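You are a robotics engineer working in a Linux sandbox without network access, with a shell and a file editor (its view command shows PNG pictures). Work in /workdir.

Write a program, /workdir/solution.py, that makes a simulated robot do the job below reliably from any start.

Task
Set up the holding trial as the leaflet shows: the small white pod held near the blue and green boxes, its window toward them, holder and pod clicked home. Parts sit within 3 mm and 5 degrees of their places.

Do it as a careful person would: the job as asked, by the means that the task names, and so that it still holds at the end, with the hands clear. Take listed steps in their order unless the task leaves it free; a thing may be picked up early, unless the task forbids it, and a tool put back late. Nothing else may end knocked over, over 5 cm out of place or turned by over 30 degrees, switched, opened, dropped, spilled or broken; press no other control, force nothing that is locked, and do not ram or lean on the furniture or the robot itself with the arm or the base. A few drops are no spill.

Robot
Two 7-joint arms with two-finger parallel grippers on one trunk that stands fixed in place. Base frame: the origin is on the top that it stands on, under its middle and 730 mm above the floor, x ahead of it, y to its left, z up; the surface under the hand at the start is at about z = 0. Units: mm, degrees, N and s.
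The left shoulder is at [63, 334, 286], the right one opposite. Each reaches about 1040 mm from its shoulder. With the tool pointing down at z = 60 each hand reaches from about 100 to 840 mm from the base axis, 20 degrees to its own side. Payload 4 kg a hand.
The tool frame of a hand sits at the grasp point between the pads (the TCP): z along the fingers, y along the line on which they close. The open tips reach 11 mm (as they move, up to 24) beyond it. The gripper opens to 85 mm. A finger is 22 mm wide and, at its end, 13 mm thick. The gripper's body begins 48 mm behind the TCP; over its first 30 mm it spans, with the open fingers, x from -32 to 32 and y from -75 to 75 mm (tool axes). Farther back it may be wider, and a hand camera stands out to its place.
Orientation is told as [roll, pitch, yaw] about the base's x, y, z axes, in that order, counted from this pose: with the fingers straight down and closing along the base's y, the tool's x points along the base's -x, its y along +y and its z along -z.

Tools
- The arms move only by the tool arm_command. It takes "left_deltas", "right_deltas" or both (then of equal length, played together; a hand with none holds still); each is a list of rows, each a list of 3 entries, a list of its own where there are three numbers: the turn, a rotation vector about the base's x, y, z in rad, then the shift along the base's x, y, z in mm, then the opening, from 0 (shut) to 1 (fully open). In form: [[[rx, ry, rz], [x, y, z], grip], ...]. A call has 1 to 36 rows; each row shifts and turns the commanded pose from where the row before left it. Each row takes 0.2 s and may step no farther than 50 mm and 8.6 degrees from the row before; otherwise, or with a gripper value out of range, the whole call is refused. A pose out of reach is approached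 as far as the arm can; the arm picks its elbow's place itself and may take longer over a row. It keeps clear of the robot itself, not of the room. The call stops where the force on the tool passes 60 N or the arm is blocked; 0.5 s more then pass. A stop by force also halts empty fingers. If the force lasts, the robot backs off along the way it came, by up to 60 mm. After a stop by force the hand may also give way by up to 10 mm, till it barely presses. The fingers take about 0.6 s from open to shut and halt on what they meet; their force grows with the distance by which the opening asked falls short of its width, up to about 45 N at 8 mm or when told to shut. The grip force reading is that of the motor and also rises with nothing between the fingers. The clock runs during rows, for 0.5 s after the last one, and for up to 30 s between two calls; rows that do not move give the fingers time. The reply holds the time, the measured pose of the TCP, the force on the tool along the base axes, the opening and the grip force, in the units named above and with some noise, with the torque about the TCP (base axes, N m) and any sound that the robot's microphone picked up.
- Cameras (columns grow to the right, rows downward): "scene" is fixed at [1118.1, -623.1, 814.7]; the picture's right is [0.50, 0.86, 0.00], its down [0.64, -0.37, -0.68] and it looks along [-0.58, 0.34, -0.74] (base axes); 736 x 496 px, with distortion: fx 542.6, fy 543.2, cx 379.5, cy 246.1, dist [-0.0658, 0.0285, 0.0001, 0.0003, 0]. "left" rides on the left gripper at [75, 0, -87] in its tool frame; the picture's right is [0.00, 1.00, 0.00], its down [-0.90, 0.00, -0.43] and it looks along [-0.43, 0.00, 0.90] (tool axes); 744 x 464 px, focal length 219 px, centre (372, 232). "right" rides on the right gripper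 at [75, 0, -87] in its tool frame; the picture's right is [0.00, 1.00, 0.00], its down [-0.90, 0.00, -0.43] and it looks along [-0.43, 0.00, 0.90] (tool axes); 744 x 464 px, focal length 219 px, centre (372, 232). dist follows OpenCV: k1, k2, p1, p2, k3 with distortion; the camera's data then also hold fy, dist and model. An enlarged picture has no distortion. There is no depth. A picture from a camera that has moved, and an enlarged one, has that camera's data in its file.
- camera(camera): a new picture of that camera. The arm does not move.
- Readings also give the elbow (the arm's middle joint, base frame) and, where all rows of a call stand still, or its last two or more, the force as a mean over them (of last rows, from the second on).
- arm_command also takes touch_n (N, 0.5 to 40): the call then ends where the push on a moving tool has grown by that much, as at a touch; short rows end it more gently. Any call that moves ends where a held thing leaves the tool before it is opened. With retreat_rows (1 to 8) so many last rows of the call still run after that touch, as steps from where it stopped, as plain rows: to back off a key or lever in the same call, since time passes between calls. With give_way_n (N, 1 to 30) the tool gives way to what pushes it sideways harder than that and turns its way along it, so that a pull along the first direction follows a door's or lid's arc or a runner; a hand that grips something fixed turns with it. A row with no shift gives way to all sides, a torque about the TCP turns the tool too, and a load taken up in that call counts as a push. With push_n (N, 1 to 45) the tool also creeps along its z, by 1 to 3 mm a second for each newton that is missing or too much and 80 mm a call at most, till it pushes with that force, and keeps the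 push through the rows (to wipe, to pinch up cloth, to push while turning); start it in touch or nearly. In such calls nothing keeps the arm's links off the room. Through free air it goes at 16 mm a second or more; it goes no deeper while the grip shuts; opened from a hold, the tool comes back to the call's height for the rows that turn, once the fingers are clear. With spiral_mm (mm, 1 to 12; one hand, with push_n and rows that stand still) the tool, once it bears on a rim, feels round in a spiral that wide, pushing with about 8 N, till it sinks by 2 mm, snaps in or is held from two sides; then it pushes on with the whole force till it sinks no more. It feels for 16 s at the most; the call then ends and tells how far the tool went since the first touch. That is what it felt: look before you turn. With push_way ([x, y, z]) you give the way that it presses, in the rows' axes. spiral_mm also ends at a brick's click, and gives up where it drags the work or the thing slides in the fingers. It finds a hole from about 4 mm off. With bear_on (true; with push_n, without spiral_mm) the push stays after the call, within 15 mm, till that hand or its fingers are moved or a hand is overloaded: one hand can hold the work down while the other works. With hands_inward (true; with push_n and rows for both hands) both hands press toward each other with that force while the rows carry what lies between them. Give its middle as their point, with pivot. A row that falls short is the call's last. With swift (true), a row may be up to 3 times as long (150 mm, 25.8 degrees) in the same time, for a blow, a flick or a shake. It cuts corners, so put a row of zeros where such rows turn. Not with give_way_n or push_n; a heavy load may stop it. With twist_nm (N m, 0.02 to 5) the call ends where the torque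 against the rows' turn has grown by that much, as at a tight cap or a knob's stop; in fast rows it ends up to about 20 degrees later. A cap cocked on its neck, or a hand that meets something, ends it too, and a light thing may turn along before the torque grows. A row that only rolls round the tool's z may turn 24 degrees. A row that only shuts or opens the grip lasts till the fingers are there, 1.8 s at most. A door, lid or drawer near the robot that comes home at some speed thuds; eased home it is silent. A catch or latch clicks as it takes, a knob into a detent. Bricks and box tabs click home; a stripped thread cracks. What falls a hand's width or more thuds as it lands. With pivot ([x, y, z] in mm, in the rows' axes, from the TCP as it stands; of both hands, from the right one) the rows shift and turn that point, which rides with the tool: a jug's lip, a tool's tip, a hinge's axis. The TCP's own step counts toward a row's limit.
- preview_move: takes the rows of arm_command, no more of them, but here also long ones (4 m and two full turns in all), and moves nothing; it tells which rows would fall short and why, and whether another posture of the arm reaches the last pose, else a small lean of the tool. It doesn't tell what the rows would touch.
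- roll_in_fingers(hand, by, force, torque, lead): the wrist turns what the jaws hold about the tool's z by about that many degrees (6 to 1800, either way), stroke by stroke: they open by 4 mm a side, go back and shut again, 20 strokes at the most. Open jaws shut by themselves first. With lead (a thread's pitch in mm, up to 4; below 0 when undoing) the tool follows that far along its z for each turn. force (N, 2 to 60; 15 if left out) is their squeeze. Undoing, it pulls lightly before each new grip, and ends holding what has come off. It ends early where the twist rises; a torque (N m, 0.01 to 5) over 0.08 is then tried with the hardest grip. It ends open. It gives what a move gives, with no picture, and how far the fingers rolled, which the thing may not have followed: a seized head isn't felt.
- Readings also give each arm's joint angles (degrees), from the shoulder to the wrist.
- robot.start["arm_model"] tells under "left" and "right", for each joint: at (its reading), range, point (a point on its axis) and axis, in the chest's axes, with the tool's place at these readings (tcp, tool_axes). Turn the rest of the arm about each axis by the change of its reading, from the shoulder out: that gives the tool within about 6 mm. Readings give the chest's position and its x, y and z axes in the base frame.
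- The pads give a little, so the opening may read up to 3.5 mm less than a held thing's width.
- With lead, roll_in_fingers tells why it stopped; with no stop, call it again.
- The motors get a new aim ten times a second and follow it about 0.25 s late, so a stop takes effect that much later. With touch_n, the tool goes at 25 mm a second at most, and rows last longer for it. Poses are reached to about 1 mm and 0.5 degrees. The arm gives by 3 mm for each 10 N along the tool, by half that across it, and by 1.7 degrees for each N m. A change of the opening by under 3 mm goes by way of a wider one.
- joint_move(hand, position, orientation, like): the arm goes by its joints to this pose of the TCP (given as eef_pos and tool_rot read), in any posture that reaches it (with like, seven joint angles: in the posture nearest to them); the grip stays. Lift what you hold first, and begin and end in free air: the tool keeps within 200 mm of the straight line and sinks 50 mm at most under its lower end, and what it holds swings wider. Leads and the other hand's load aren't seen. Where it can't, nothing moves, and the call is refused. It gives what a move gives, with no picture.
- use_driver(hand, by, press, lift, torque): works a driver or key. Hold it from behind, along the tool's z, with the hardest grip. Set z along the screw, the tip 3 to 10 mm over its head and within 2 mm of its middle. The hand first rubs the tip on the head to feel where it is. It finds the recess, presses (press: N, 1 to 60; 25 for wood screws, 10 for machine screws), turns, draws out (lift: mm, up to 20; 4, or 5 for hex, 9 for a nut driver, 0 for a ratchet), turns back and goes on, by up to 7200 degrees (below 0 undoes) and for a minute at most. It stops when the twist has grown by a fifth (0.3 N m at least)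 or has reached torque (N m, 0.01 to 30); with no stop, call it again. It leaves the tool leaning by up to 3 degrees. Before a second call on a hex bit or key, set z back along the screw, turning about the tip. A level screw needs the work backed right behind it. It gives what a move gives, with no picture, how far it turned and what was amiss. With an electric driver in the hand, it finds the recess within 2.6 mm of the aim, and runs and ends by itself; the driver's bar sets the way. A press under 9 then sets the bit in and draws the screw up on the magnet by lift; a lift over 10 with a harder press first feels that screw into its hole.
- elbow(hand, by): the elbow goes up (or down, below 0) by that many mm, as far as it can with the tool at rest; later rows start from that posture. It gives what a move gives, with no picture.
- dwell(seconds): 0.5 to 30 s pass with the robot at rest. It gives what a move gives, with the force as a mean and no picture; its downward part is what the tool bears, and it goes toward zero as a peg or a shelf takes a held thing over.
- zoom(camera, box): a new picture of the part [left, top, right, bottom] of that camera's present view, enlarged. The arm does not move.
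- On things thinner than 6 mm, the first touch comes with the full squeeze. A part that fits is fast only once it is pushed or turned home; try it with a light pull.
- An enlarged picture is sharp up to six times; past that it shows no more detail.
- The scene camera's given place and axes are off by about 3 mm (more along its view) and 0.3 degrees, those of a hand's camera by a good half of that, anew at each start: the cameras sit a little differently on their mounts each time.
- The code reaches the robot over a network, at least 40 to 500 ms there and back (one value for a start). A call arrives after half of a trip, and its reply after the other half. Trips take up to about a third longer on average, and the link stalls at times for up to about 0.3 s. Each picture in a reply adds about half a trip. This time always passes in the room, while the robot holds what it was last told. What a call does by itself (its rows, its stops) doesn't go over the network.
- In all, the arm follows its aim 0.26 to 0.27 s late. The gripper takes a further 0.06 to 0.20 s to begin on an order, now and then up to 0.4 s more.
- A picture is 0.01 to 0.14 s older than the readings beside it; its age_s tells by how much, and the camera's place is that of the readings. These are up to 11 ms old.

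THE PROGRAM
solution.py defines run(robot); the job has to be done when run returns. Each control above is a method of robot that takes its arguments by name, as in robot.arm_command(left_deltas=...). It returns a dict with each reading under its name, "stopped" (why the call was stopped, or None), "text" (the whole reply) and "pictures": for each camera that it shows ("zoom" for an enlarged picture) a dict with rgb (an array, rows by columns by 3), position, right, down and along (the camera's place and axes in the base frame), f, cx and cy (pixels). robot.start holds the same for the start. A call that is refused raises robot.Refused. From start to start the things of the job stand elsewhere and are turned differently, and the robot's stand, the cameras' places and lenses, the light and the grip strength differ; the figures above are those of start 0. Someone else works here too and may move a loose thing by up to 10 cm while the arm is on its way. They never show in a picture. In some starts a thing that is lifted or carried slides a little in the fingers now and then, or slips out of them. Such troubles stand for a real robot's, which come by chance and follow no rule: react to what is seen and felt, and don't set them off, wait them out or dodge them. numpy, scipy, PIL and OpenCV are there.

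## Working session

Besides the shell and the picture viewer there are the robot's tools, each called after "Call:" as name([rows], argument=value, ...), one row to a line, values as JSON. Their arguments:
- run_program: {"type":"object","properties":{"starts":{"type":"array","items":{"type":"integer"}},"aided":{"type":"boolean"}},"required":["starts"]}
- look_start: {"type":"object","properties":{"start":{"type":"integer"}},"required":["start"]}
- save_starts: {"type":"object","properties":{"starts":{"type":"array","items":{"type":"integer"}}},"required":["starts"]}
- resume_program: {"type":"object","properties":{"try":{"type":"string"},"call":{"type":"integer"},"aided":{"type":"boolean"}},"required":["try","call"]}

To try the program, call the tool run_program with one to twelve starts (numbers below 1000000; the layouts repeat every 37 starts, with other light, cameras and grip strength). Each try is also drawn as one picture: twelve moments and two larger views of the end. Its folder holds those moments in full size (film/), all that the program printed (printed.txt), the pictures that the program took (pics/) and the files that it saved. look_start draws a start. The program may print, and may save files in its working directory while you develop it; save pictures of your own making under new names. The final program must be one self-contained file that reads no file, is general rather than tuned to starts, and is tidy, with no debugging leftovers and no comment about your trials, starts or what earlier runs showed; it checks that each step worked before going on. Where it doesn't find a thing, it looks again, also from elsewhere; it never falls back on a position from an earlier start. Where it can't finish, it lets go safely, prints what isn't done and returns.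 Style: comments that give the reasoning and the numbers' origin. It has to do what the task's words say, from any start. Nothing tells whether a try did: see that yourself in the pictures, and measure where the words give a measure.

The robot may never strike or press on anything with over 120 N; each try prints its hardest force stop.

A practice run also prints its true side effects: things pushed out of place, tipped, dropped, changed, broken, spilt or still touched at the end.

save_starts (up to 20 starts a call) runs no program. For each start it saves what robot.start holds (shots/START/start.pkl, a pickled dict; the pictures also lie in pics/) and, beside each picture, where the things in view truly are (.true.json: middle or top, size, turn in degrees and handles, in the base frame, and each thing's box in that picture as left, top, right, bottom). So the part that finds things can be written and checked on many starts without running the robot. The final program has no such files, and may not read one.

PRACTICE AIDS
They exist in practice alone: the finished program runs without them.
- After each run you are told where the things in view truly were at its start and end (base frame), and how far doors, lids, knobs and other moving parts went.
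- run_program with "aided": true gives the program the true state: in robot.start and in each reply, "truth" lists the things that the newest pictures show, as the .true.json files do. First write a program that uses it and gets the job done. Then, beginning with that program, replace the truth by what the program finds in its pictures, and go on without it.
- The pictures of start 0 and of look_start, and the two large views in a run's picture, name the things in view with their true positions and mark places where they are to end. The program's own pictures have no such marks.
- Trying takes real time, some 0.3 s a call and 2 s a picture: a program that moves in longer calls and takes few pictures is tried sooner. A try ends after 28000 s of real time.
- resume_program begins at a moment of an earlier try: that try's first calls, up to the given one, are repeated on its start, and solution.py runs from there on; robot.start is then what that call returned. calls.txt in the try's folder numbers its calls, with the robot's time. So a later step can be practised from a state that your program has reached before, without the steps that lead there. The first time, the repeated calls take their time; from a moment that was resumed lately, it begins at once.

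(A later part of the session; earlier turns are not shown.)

```bash
cd /workdir && cut -c1-220 runs/014_start29/log.txt | head -90
```

```text
   3.2 c1 overview (0,)
   3.2 c2     posture fix [-116.   -4.  -93.  -11.   -3.    3.  249.]
  17.6 c5     posture fix [35.  0. -0. -0.  0. -0. -0.]
  21.3 c8     posture fix [  70.    0.    1.   -0.   47.    0. -228.]
  35.0 c11     posture fix [44.  0. -2. -0.  1.  0. -1.]
  39.1 c13   search plate v[0, 1, 2, 3] m0.81 e2961 iv3.5 (590.2,-359.3,17.3) y135.1 t0.4 T(590, -357, 17) y135 t0 rival m0.18 e-62  2s
  39.1 c13   search leafl v[0, 1, 2, 3] m0.59 e3439 iv2.6 (384.3,-566.4,99.8) y138.3 t59.2 T(410, -538, 133) y138 t0 rival m0.13 e181  2s
  39.1 c13   search green v[0, 1, 2, 3] m0.67 e1238 iv2.0 (767.2,-442.5,20.5) y50.9 t1.3 T(767, -441, 21) y51 t0 rival m0.52 e877  6s
  39.1 c13   search blue  v[0, 1, 2, 3] m0.63 e681 iv2.1 (684.2,-521.5,33.5) y42.9 t1.8 T(685, -519, 31) y44 t0 rival m0.56 e555  3s
  39.1 c13   search holde v[0, 1, 2, 3] m0.47 e997 iv2.7 (351.2,-188.9,60.0) y-59.1 t1.6 T(351, -187, 61) y-61 t0 rival m0.22 e333  6s
  39.1 c13   search pod v[0, 1, 2, 3] m0.58 e610 iv2.2 (569.1,-159.3,29.2) y167.8 t2.8 T(569, -158, 30) y166 t0 rival m0.58 e522  10s
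 116.2 c31 calibrated [ 75.03  -0.65 -86.68] (590.4,-357.2,17.0) y135.0 t0.0 T(590, -357, 17) y135 t0
 116.2 c31 STEP green box
 135.9 c40   search green v[8, 9] m0.87 e1124 iv1.4 (767.0,-440.5,20.9) y51.0 t0.5 T(767, -441, 21) y51 t0 rival m0.88 e700  3s
 135.9 c40   transfer w56 tilt 0->0 tip [ 0.  0. 17.] to (615.8,-382.6,30.0) y135.0 t0.0 q [[-9, 74, 0, 27, 0, 79, -120], [-6, 49, 0, 81, 0, 49, -39]] 1s
 147.5 c45   confirm green v10 m0.85 iv0.68 moved [0.5 0.2] (766.8,-440.8,21.2) y51.0 t0.4 T(767, -441, 21) y51 t0
 156.7 c51   hold v11 m0.76 change [-0.5  0.2  0.4] [-0.  -0.3 -0. ] (766.8,-440.8,51.5) y51.1 t0.7 T(767, -441, 51) y51 t0 2s
 163.7 c54   hold v12 m0.76 change [ 0.  -0.   0.1] [-0.   0.6  0. ] (616.2,-383.2,55.7) y134.9 t0.7 T(616, -383, 56) y135 t0 3s
 165.8 c56     arm_command {'touch_n': 3} heard None stopped in row 8 : the force on the tool changed by as much as was asked; the commanded  [616.2, -383.5, 46.8] w 56.2 
 168.2 c57     arm_command {'push_n': 8, 'spiral_mm': 3} heard None stopped in row 3 : it sank and bears again, or is held from two sides; the commanded pos [615.5, -383.7, 47.2] w 56.2 [-0.6, 0.1, 0.4]
 178.5 c59   hold v13 m0.78 change [0.1 0.  0.1] [-0.  -0.6 -0.1] (615.4,-383.3,30.5) y134.7 t1.1 T(615, -383, 30) y135 t1 3s
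 183.0 c63   confirm green v14 m0.82 iv0.68 moved [0.4 0.2] (615.4,-382.8,30.0) y134.9 t0.1 T(615, -383, 30) y135 t0
 183.0 c63 STEP blue box
 197.6 c69     posture fix [  4.  -2.  18.   1. -15.  -2.   5.]
 200.4 c71   search blue  v[15, 16] m0.66 e608 iv1.5 (684.6,-519.1,30.8) y43.9 t0.1 T(685, -519, 31) y44 t0 rival m0.43 e339  2s
 200.4 c71   transfer w50 tilt 0->0 tip [ 0.  0. 31.] to (607.0,-374.4,74.0) y134.9 t0.1 q [[-17, 61, 0, 54, 0, 65, -29], [-5, 44, 0, 81, 0, 54, 50]] 1s
 212.4 c76   confirm blue  v17 m0.87 iv0.58 moved [0.5 0.6] (684.6,-519.5,31.1) y44.0 t0.6 T(685, -519, 31) y44 t0
 221.6 c82   hold v18 m0.77 change [-0.9  0.1  1.3] [ 0.  -0.1 -0.1] (684.9,-519.9,60.7) y44.1 t0.8 T(685, -520, 61) y44 t0 3s
 228.5 c85   hold v19 m0.79 change [ 0.1 -0.   0.1] [-0.   0.1 -0.1] (607.3,-374.5,100.1) y134.8 t0.1 T(607, -375, 100) y135 t1 2s
 230.4 c87     arm_command {'touch_n': 3} heard None stopped in row 7 : the force on the tool changed by as much as was asked; the commanded  [607.6, -374.8, 104.0] w 50.0 
 251.0 c90   hold v20 m0.69 change [-0.7  0.1 -3.5] [ 0. -4. -0.] (605.6,-374.1,78.1) y133.1 t3.8 T(606, -374, 75) y133 t1 3s
 253.1 c91 !! SETBACK in insert : the arm fell short
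 263.9 c95   hold v21 m0.83 change [ 0.5 -0.   2.8] [-0.  5. -0.] (383.8,-56.9,50.2) y-90.0 t4.9 T(384, -57, 50) y-90 t5 3s
 266.0 c97     arm_command {'touch_n': 3} heard None stopped in row 6 : the force on the tool changed by as much as was asked; the commanded  [383.4, -57.1, 53.5] w 50.0 
 270.8 c99 overview (0,)
 277.4 c101     posture fix [ 25.  -4.  38.   1. -12.   4.  12.]
 284.7 c105     posture fix [11. -1. 16.  1. -4.  2.  4.]
 304.3 c114     posture fix [13. -1. 18.  1. -5. -2.  5.]
 307.0 c116 STEP blue box
 325.5 c123     posture fix [ 16.  -3.  28.   0. -16.  -3.  14.]
 328.6 c125   search blue  v[26, 27] m0.88 e588 iv1.3 (384.6,-57.0,30.8) y89.7 t0.1 T(385, -57, 31) y-90 t0 rival m0.54 e312  3s
 328.6 c125   transfer w50 tilt 0->0 tip [ 0.  0. 31.] to (607.0,-374.4,74.0) y-45.1 t0.1 q [[40, 37, 0, 110, 0, 33, 139], [-5, 44, 0, 81, 0, 54, 50]] 1s
 338.3 c127     posture fix [ 24.  -5.  35.   1. -21.  -3.  20.]
 342.9 c130   confirm blue  v28 m0.87 iv0.58 moved [0.4 0.4] (384.5,-56.9,31.2) y89.8 t0.5 T(385, -57, 31) y-90 t0
 352.0 c136   hold v29 m0.82 change [-1.   0.1  1.4] [ 0.1 -0.3 -0. ] (384.7,-56.7,61.0) y89.8 t0.8 T(385, -57, 61) y-90 t0 3s
 363.3 c140   hold v30 m0.77 change [ 0. -0.  0.] [ 0.1  0.1 -0. ] (606.8,-374.2,100.7) y-45.1 t0.2 T(607, -374, 101) y135 t1 3s
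 365.2 c142     arm_command {'touch_n': 3} heard None stopped in row 7 : the force on the tool changed by as much as was asked; the commanded  [607.1, -373.5, 97.0] w 50.1 
 385.8 c145   hold v31 m0.70 change [ 0.   0.  -2.8] [ 0.  -2.4 -0.1] (606.5,-374.0,77.0) y-45.9 t2.7 T(606, -374, 74) y134 t1 3s
 390.0 c147 !! SETBACK in travel : the arm fell short
 401.7 c151   hold v32 m0.82 change [-0.1  0.   2.8] [-0.   2.2  0. ] (274.0,-65.3,48.1) y90.2 t2.5 T(274, -65, 48) y-90 t3 2s
 403.6 c153     arm_command {'touch_n': 3} heard None stopped in row 6 : the force on the tool changed by as much as was asked; the commanded  [273.7, -66.1, 53.8] w 50.1 
 408.0 c155 overview (0,)
 417.7 c158     posture fix [-28.  -2. -40.  -1.  10.  -6. -11.]
 444.6 c171     posture fix [13. -1. 19.  1. -5. -3.  5.]
 447.4 c173 STEP blue box
 464.1 c180     posture fix [ 19.  -3.  27.   1. -12.  -3.  13.]
 467.1 c182   search blue  v[37, 38] m0.88 e587 iv1.3 (274.0,-65.8,31.0) y90.4 t0.2 T(274, -66, 31) y-90 t0 rival m0.53 e306  2s
 467.1 c182   transfer w50 tilt 0->0 tip [ 0.  0. 31.] to (607.0,-374.4,74.0) y-45.1 t0.1 q [[51, 30, 0, 126, 0, 24, 130], [-5, 44, 0, 81, 0, 54, 50]] 1s
 475.9 c184     posture fix [ 21.  -2.  27.   1. -12.  -1.  13.]
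 480.2 c187   confirm blue  v39 m0.86 iv0.58 moved [0.3 0.7] (273.8,-65.7,31.1) y90.1 t0.5 T(274, -66, 31) y-90 t0
 489.4 c193   hold v40 m0.83 change [-0.5  0.1  0.5] [ 0.  -0.6 -0. ] (273.7,-66.2,60.9) y89.9 t0.9 T(274, -66, 61) y-90 t0 3s
 502.5 c197   hold v41 m0.77 change [0.1 0.  0.1] [-0.   0.2 -0.1] (607.0,-373.7,100.7) y-44.9 t0.1 T(607, -374, 101) y135 t1 2s
 504.4 c199     arm_command {'touch_n': 3} heard None stopped in row 7 : the force on the tool changed by as much as was asked; the commanded  [606.6, -373.8, 96.2] w 50.1 
 525.0 c202   hold v42 m0.71 change [ 0.4  0.1 -3.3] [ 0.1 -2.3 -0. ] (606.0,-374.7,77.8) y-45.1 t1.7 T(605, -375, 74) y135 t1 3s
 530.4 c206   hold v43 m0.78 change [-0.4 -0.   3.3] [-0.1  2.2 -0. ] (603.6,-376.1,90.3) y-45.4 t1.6 T(603, -376, 90) y135 t2 2s
 532.4 c208     arm_command {'touch_n': 3} heard None stopped in row 5 : the force on the tool changed by as much as was asked; the commanded  [604.0, -375.0, 104.1] w 50.1 
 534.0 c209     arm_command {'push_n': 8, 'spiral_mm': 3} heard None stopped in row 3 : it sank and bears again, or is held from two sides; the commanded pos [606.6, -373.8, 95.8] w 50.1 [2.5, 1.2, -8.0]
 541.8 c211   hold v44 m0.70 change [-0.3  0.  -1.8] [ 0.1 -1.9 -0. ] (606.2,-374.4,75.7) y-45.1 t2.4 T(606, -374, 74) y135 t0 3s
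 546.5 c215   confirm blue  v45 m0.74 iv0.50 moved [0.6 0.4] (606.7,-373.9,74.2) y-45.2 t0.3 T(606, -374, 74) y135 t0
 546.5 c215 STEP holder
 551.2 c217     posture fix [-23.  -1. -30.  -1.   9.   2. -11.]
 561.8 c221     posture fix [-19.  -1. -26.  -1.   8.  -6. -10.]
 564.9 c223   search holde v[46, 47] m0.82 e866 iv1.3 (351.1,-186.6,60.3) y-60.8 t0.2 T(351, -187, 61) y-61 t0 rival m0.32 e398  3s
 564.9 c223   transfer w45 tilt 0->0 tip [ 0.  0. 71.] to (543.3,-310.2,72.5) y135.0 t0.0 q [[26, 22, 0, 126, 0, 31, -87], [2, 36, 0, 95, 0, 49, 133]] 1s
 575.2 c227   confirm holde v48 m0.81 iv0.56 moved [0.5 0.1] (350.9,-187.0,60.7) y-60.7 t0.2 T(351, -187, 61) y-61 t0
 584.2 c233   hold v49 m0.79 change [ 0.9 -0.  -0. ] [0.6 0.1 0. ] (350.5,-188.2,90.6) y-60.6 t0.5 T(351, -188, 90) y-61 t0 3s
 596.5 c237   hold v50 m0.77 change [ 0.1  0.  -0. ] [-0.2  0.1 -0. ] (541.8,-310.5,107.7) y135.1 t0.3 T(542, -311, 108) y135 t0 3s
 598.6 c239     arm_command {'touch_n': 3} heard None stopped in row 8 : the force on the tool changed by as much as was asked; the commanded  [543.7, -311.4, 118.9] w 44.4 
 600.9 c240     arm_command {'push_n': 20, 'spiral_mm': 3} heard snap stopped in row 3 : it sank and bears again, or is held from two sides; the commanded pos [546.8, -311.4, 109.8] w 44.4 [3.0, 0.0, -5.7]
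 606.3 c242   hold v51 m0.73 change [ 0.2 -0.2 -0.2] [ 0.2  0.1 -0. ] (544.6,-310.0,73.5) y135.1 t2.0 T(545, -310, 73) y135 t2 3s
 611.0 c246   confirm holde v52 m0.78 iv0.52 moved [1.7 1.4] (545.0,-310.4,73.0) y135.1 t1.3 T(545, -310, 73) y135 t2
 611.0 c246 STEP pod
 614.8 c248     posture fix [ 29.  -9.  46.   1. -37. -11.  31.]
 625.3 c252     posture fix [-15.  -2. -34.  -2.  24.  -2. -15.]
 628.7 c254   search pod v[53, 54] m0.70 e542 iv1.5 (569.0,-158.5,30.8) y166.6 t0.2 T(569, -158, 30) y166 t0 rival m0.56 e350  3s
 628.7 c254   transfer w38 tilt 0->1 tip [-10.  -0.  28.] to (546.4,-310.9,122.1) y135.1 t1.3 q [[18, 48, 0, 84, 0, 48, 149], [1, 35, 0, 89, 0, 57, 134]] 1s
 639.3 c256     posture fix [ 18.  -5.  35.   1. -26.  -4.  19.]
 643.9 c259   confirm pod v55 m0.70 iv0.57 moved [0.5 0.6] (568.8,-158.2,31.2) y166.0 t0.1 T(569, -158, 30) y166 t0
 653.0 c265   hold v56 m0.70 change [0.4 0.1 0.3] [-0.  -0.4  0. ] (568.8,-157.6,60.3) y166.1 t0.3 T(569, -158, 60) y166 t0 3s
 660.1 c268   hold v57 m0.73 change [ 0.4  0.  -0.4] [ 0.1 -0.   0. ] (545.5,-311.3,178.2) y135.2 t1.3 T(546, -312, 177) y135 t1 3s
```

```bash
cd /workdir && ls && wc -l src/*.py dev/*.py
```

```text
__pycache__
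build.sh
dev
f_blue.png
f_green.png
f_green18.png
f_green3.png
f_holder.png
f_holder3.png
f_plate.png
f_pod.png
f_pod18.png
m0.png
m1.png
m2.png
mont.py
pics
runs
shots
show2.py
show_true.py
solution.py
src
start0
v.png
v2.png
   155 src/10_geometry.py
   206 src/20_shapes.py
   349 src/30_vision.py
    63 src/40_kinematics.py
   241 src/50_planning.py
   118 src/60_arm.py
   313 src/70_job.py
    45 dev/aid.py
   102 dev/dims.py
    64 dev/dims2.py
     9 dev/lg.py
    15 dev/lib.py
    43 dev/p1.py
     5 dev/t1.py
    18 dev/t2.py
    23 dev/t3.py
    16 dev/t4.py
    79 dev/trace.py
    27 dev/v1.py
    26 dev/x1.py
    34 dev/x2.py
    23 dev/x3.py
    29 dev/x4.py
    12 dev/x5.py
    27 dev/x6.py
    32 dev/x7.py
    58 dev/xlib.py
  2132 total
```

```bash
cd /workdir && cat src/00* src/10_geometry.py src/20_shapes.py 2>/dev/null
```

```text
"""Set up the holding trial as its leaflet shows.

The green box goes into the plate's pocket, the blue box into the green one's, the holder
into the plate's socket and the pod into the holder's cup. All four end up turned like the
plate, so that the pod's window faces the boxes.

The right arm does the work. Things are found by fitting their known edges and colours to
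pictures. Each part is looked at before it is gripped, in the hand and after it is let go;
a part that lies, or is out of easy reach, is first set down upright on a free spot.

Units are mm, degrees, N and s. A pose is a 4 x 4 matrix in the base frame.
"""
import functools
import itertools
import re

import cv2
import numpy as np
from scipy import ndimage
from scipy.spatial.transform import Rotation

X, Y, Z = np.eye(3)


class Setback(Exception):
    """A step did not work out; the caller looks again and tries anew."""


# ---------------------------------------------------------------------------- geometry

def unit(v):
    return v / (np.linalg.norm(v, axis=-1, keepdims=True) + 1e-12)


def turn(axis, degrees):
    """Rotation matrix, or a stack of them for several angles."""
    return Rotation.from_rotvec(np.multiply.outer(np.radians(degrees), axis)).as_matrix()


def frame(rotation=np.eye(3), place=(0, 0, 0)):
    """Pose, or a stack of poses, from rotations and places."""
    rotation, place = np.asarray(rotation, float), np.asarray(place, float)
    pose = np.zeros(np.broadcast_shapes(rotation.shape[:-2], place.shape[:-1]) + (4, 4))
    pose[..., :3, :3], pose[..., :3, 3], pose[..., 3, 3] = rotation, place, 1
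    return pose


def inverse(pose):
    return np.linalg.inv(pose)


def moved(pose, shift):
    """The pose shifted along the base's axes."""
    return frame(place=shift) @ pose


def apply(pose, points):
    points = np.asarray(points, float)
    if points.ndim == 1:
        return pose[..., :3, :3] @ points + pose[..., :3, 3]
    return points @ np.swapaxes(pose[..., :3, :3], -1, -2) + pose[..., None, :3, 3]


def twisted(vector, about=(0, 0, 0)):
    """The small motion (rotation vector in rad, then shift) about a point, as a pose."""
    rotation = Rotation.from_rotvec(vector[..., :3]).as_matrix()
    return frame(rotation, vector[..., 3:] + about - rotation @ np.asarray(about, float))


def turn_between(start, end):
    """Rotation vector (rad, base axes) that turns one pose into the other."""
    change = end[..., :3, :3] @ np.swapaxes(start[..., :3, :3], -1, -2)
    return Rotation.from_matrix(change).as_rotvec()


def angle_between(start, end):
    return np.degrees(np.linalg.norm(turn_between(start, end), axis=-1))


def line(start, end, step):
    """Poses after start up to end, at most step mm and 7 degrees apart."""
    change = np.r_[turn_between(start, end), end[:3, 3] - start[:3, 3]]
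    count = int(np.ceil(max(np.linalg.norm(change[3:]) / step, angle_between(start, end) / 7, 1)))
    return twisted(np.outer(np.arange(1, count + 1) / count, change), start[:3, 3]) @ start


def box(x, y, z):
    """A box as its lowest and highest corner; a single number is a half width."""
    return np.array([(-s, s) if np.isscalar(s) else sorted(s) for s in (x, y, z)], float).T


def corners(solid):
    return np.array(list(itertools.product(*solid.T)))


def hull(boxes):
    """The one box round several, as a set of boxes."""
    return np.array([[boxes[:, 0].min(0), boxes[:, 1].max(0)]])


def lowest(poses, boxes):
    """The height of the boxes' lowest corner at each pose."""
    up, middle, half = poses[..., 2, :3], boxes.mean(1), (boxes[:, 1] - boxes[:, 0]) / 2
    return (up @ middle.T - abs(up) @ half.T).min(-1) + poses[..., 2, 3]


def pierced(points, eye, boxes):
    """Whether the sight line from each point to the eye passes through one of the boxes."""
    points = np.asarray(points, np.float32)
    way = (eye - points).astype(np.float32)
    way[np.abs(way) < 1e-6] = 1e-6
    hit = np.zeros(points.shape[:-1], bool)
    for low, high in np.asarray(boxes, np.float32):
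        # Boxes are shrunk by more than an edge's rounding, so they don't hide their own edges.
        a, b = (low + 0.45 - points) / way, (high - 0.45 - points) / way
        near, far = np.minimum(a, b), np.maximum(a, b)
        enter = np.maximum(np.maximum(near[..., 0], near[..., 1]), near[..., 2])
        leave = np.minimum(np.minimum(far[..., 0], far[..., 1]), far[..., 2])
        hit |= (leave > enter) & (leave > 0) & (enter < 1)
    return hit


def hidden(points, eyes, solids):
    """The same for solids, each given as its pose and its boxes."""
    points, eyes = np.broadcast_arrays(points, eyes)
    hit = np.zeros(points.shape[:-1], bool)
    for pose, boxes in solids:
        ends, starts = ((v[~hit] - pose[:3, 3]) @ pose[:3, :3] for v in (points, eyes))
        behind = pierced(ends, starts, hull(boxes))
        behind[behind] = pierced(ends[behind], starts[behind], boxes)
        hit[~hit] = behind
    return hit


def gap(poses, boxes, other_pose, other_boxes):
    """Least gap between two sets of boxes, for each pose of the first; below 0 if they overlap.

    By the separating axis theorem: it is the widest gap along the 15 axes of a pair.
    """
    own = (inverse(other_pose) @ poses).astype(np.float32)
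    sides = np.swapaxes(own[:, :3, :3], 1, 2)
    fixed = np.broadcast_to(np.eye(3, dtype=np.float32), sides.shape)
    crossed = np.cross(sides[:, :, None], fixed[:, None]).reshape(-1, 9, 3)
    crossed[np.linalg.norm(crossed, axis=2) < 1e-3] = Z
    axes = np.concatenate([sides, fixed, unit(crossed)], axis=1)

    def spans(directions, solids):
        low, high = solids.astype(np.float32).transpose(1, 2, 0)
        return directions @ (high + low) / 2, abs(directions) @ (high - low) / 2

    middle, half = spans(axes @ own[:, :3, :3], boxes)
    other_middle, other_half = spans(axes, other_boxes)
    middle = middle + axes @ own[:, :3, 3:]
    apart = abs(middle[..., None] - other_middle[:, :, None]) - half[..., None]
    return (apart - other_half[:, :, None]).max(1).min((1, 2))
# ------------------------------------------------------------------------------ shapes
# Sizes are measured from enlarged pictures. Each part's frame has its origin in the middle
# of its underside, z up, and x toward the socket's end of the plate when it is in place.

ROUNDING = 0.3  # Edges are rounded by about 1 mm, so they show 0.3 mm inside the sharp box.


def outline(solid, axis, side, skip=0.0):
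    """The four edges of one face of a box, each shortened by skip at both ends."""
    a, b = [k for k in range(3) if k != axis]
    edges = []
    for along, across in ((a, b), (b, a)):
        for end in (0, 1):
            edge = solid.copy()
            edge[:, axis], edge[:, across] = solid[side, axis], solid[end, across]
            edge[:, along] += (skip, -skip)
            edges.append(edge)
    return edges


def posts(solid):
    """The four upright edges of a box."""
    return list(corners(solid).reshape(4, 2, 3))


def cage(solid, inset=ROUNDING):
    """All twelve edges of a box."""
    solid = solid + [[inset], [-inset]]
    return outline(solid, 2, 0) + outline(solid, 2, 1) + posts(solid)


def hollowed(solid, hole):
    """The floor and the four walls that a hole from above leaves of a box."""
    pieces = []
    for axis, side in ((2, 0), (0, 0), (0, 1), (1, 0), (1, 1)):
        piece = solid.copy()
        piece[1 - side, axis] = hole[side, axis]
        pieces.append(piece)
    return pieces


def speckles(solid, colour):
    """Four spots of a colour on each face of a box."""
    middle, half = solid.mean(0), (solid[1] - solid[0]) / 2
    return [(middle + half * np.roll((side, a, b), axis), colour)
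            for axis in range(3) for side in (-1, 1) for a in (-0.6, 0.6) for b in (-0.6, 0.6)]


def along_edges(edges, spacing):
    """Points on the edges, clear of the corners, and the edges' directions there."""
    points, ways = [], []
    for start, end in np.array(edges, float):
        count = max(1, round(np.linalg.norm(end - start) / spacing))
        shares = 0.08 + 0.84 * (np.arange(count) + 0.5) / count
        points += [start + (end - start) * share for share in shares]
        ways += [unit(end - start)] * count
    return np.array(points), np.array(ways)


UPRIGHT = [np.eye(3)]
LYING = [turn(axis, angle) for axis in (X, Y) for angle in (90, -90)]
ANY_FACE = UPRIGHT + LYING + [turn(X, 180)]
HALF_TURNS = [np.eye(3), turn(Z, 180), turn(X, 180), turn(Y, 180)]


class Shape:
    """What a thing looks like, and the room it takes.

    boxes: its solid. edges: the lines it shows. spots: points with their colour.
    key: the colour that gives it away and the point where that is. rests: how it can lie.
    alike: turns about its middle after which it looks similar. same: those that change nothing.
    grips: the axes along which the fingers may close, each with the box that they then hold.
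    """

    def __init__(self, name, boxes, edges, spots, key, rests=UPRIGHT, alike=UPRIGHT,
                 same=UPRIGHT, grips=()):
        self.name, self.boxes, self.rests, self.grips = name, np.array(boxes), rests, grips
        self.key_colour, self.key_point = key[0], np.array(key[1], float)
        self.bounds = hull(self.boxes)[0]
        self.middle = self.bounds.mean(0)
        self.radius = np.linalg.norm(self.bounds[1] - self.middle)
        self.alike, self.same = (np.array([frame(r, self.middle - r @ self.middle) for r in turns])
                                 for turns in (alike, same))
        self.sparse = along_edges(edges, self.radius / 5)
        self.spacing = min(self.radius / 25, 6)
        self.dense = along_edges(edges, self.spacing)
        self.spots = np.array([point for point, _ in spots], float)
        self.spot_colours = np.array([colour for _, colour in spots])

    def resting(self, rotations, floor=0.0):
        """Poses with these rotations, the middle over the origin, the lowest corner on a floor."""
        places = -rotations @ self.middle
        places[..., 2] = floor - lowest(frame(rotations), self.boxes)
        return frame(rotations, places)

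    def error(self, pose, goal):
        """Distance and angle from a pose to the nearest one that counts as the goal."""
        distance = np.linalg.norm(apply(pose, self.middle) - apply(goal, self.middle))
        return distance, angle_between(pose, goal @ self.same).min()


def plate_shape():
    slab, pocket = box(115, 60, (0, 15.5)), box((-78.6, 6.6), 28.6, (9, 15.5))
    collar, socket = box((44, 88), 22, (15.5, 34)), box((50.5, 81.5), 15.5, (16, 34))
    label = box((-80, 20), (-54, -38), (15.5, 15.5))
    rim = collar + [[ROUNDING], [-ROUNDING]]
    edges = (outline(slab, 2, 1, skip=8) + outline(pocket, 2, 1) + outline(rim, 2, 1, skip=2)
             + outline(socket, 2, 1) + outline(label, 2, 1))
    spots = [((x, y, 16), "yellow") for x in (-76, -55, -30, -5, 16) for y in (-52, -40)]
    spots += [((x, y, 16), "dark") for x in (-100, 30, 102) for y in (-45, 0, 45)]
    return Shape("plate", hollowed(slab, pocket) + hollowed(collar, socket), edges, spots,
                 key=("yellow", (-30, -46, 16)))


def green_shape():
    body, pocket = box(42, 28, (0, 42)), box((-13.6, 37.6), 22.6, (34, 42))
    # It is too long to grip end to end, but the pocket's thick wall can be pinched that way.
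    wall, solid_end = box((-42, -13.6), 22.6, (34, 42)), box((-42, -13.6), 28, (0, 42))
    return Shape("green box", hollowed(body, pocket), cage(body) + cage(pocket, 0),
                 speckles(body, "green"), key=("green", (0, 0, 21)), rests=ANY_FACE,
                 alike=HALF_TURNS, grips=[(0, wall), (1, body), (2, solid_end)])


def blue_shape():
    body = box(25, 22, (0, 62))
    return Shape("blue box", [body], cage(body), speckles(body, "blue"),
                 key=("blue", (0, 0, 31)), rests=UPRIGHT + LYING[::2], same=HALF_TURNS,
                 grips=[(0, body), (1, body), (2, body)])


def holder_shape():
    foot, stem = box(15, 15, (0, 32)), box(6.5, 6.5, (32, 71))
    cup, well = box(17.5, 22.5, (71, 90)), box(14.4, 19.4, (76, 90))
    tabs = [box((14.4, 18.4), (6 * side, 16 * side), (90, 113)) for side in (1, -1)]
    edges = cage(foot) + cage(cup) + outline(well, 2, 1)
    spots = speckles(cup, "black")
    for tab in tabs:
        shank = tab - [[0, 0, 0], [0, 0, 6]]  # The last 6 mm taper to an edge at the back.
        edges += posts(shank) + outline(tab, 0, 1)[1:2]
        spots += speckles(shank, "orange")[:8]
    return Shape("holder", [foot, stem] + hollowed(cup, well) + tabs, edges, spots,
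                 key=("orange", (16, 0, 101)), rests=UPRIGHT + LYING, alike=HALF_TURNS[:2],
                 grips=[(0, cup), (1, cup)])


def pod_shape():
    body, top = box(14, 19, (0, 57)), box(11.3, 16.3, (57, 60))
    window = box((-14, -14), 12, (31.5, 50))
    spots = [(point, "white") for point, _ in speckles(body, "white")
             if point[0] > -14 or point[2] < 28]
    for y, z in itertools.product((-8, 8), (35, 41, 47)):
        # Where the window would be if the pod were turned, it is white.
        spots += [((-14, y, z), "black"), ((14, y, z), "white"), ((14, y, 60 - z), "white")]
    spots += [((x, y, 60), "white") for x in (-7, 7) for y in (-10, 10)]
    edges = cage(body) + outline(top, 2, 1) + outline(window, 0, 0)
    return Shape("pod", [body, top], edges, spots, key=("pale corner", (0, 0, 30)),
                 rests=ANY_FACE, alike=HALF_TURNS, grips=[(0, body), (1, body)])


def leaflet_shape():
    """A board that leans back at 60 degrees; x runs along its foot and y up its face."""
    board, top_view = box(210, (3, 303), (-4, 0)), box((58, 196), (31, 103), (0, 0))
    rules = [((-202, y, 0), (202, y, 0)) for y in (142, 274)]
    rules += [((x, low, 0), (x, high, 0)) for x, low, high in
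              ((-100, 9, 274), (52, 9, 142), (0, 142, 274), (100, 142, 274))]
    drawn = {"green": [(-62, 205), (-38, 208), (-46, 48), (89, 67), (-15, 260)],
             "blue": [(114, 67), (-34, 78), (42, 217), (83, 260)],
             "dark": [(68, 67), (142, 85), (185, 42), (-172, 186), (-72, 36)],
             "white": [(-175, 105), (-70, 115), (125, 19), (120, 290), (-165, 228), (20, 25)]}
    spots = [((x, y, 0), colour) for colour, places in drawn.items() for x, y in places]
    prop = [box(190, (50, 190), (-85, -4)), box(190, (80, 130), (-135, -4))]
    return Shape("leaflet", [board] + prop, outline(board, 2, 1) + outline(top_view, 2, 1) + rules,
                 spots, key=("green", (-50, 205, 0)), rests=[turn(X, 60)])


PLATE, LEAFLET = plate_shape(), leaflet_shape()
GREEN, BLUE, HOLDER, POD = green_shape(), blue_shape(), holder_shape(), pod_shape()

# The leaflet's steps in their order: what each part goes into, and its origin's place there.
SEATS = {GREEN: (PLATE, (-36, 0, 9)), BLUE: (GREEN, (12, 0, 34)),
         HOLDER: (PLATE, (66, 0, 16)), POD: (HOLDER, (0, 0, 75.7))}
PARTS = list(SEATS)
CLICKING = (HOLDER, POD)

WIDEST = 85.0


def finger_reach(width):
    """How far the tips stand beyond the TCP; the fingers swing forward as they shut."""
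    return 24 - 13 * (width / WIDEST) ** 3


def gripper_boxes(width):
    """The gripper in its tool frame, measured from pictures of it. The pads come first."""
    half, tip = width / 2, finger_reach(width)
    fingers = [(11, half, half + 13, tip - 38, tip),  # pad
               (15, half, half + 33, tip - 60, tip - 38),  # knuckle
               (18, max(half - 18, 0), half + 10, -80, tip - 52),  # inner link
               (14, 55, 75, -105, -37)]  # outer link
    boxes = [box(x, (side * y0, side * y1), (z0, z1))
             for x, y0, y1, z0, z1 in fingers for side in (1, -1)]
    return np.array(boxes + [box(22, 42, (-105, -48)),  # palm
                             box(46, 46, (-310, -105)),  # body and wrist
                             box((-53, -30), 18, (-122, -84)),  # box opposite the camera
                             box((40, 83), 46, (-166, -137)),  # bracket over the camera
                             box((40, 99), 17, (-124, -85))])  # camera
```

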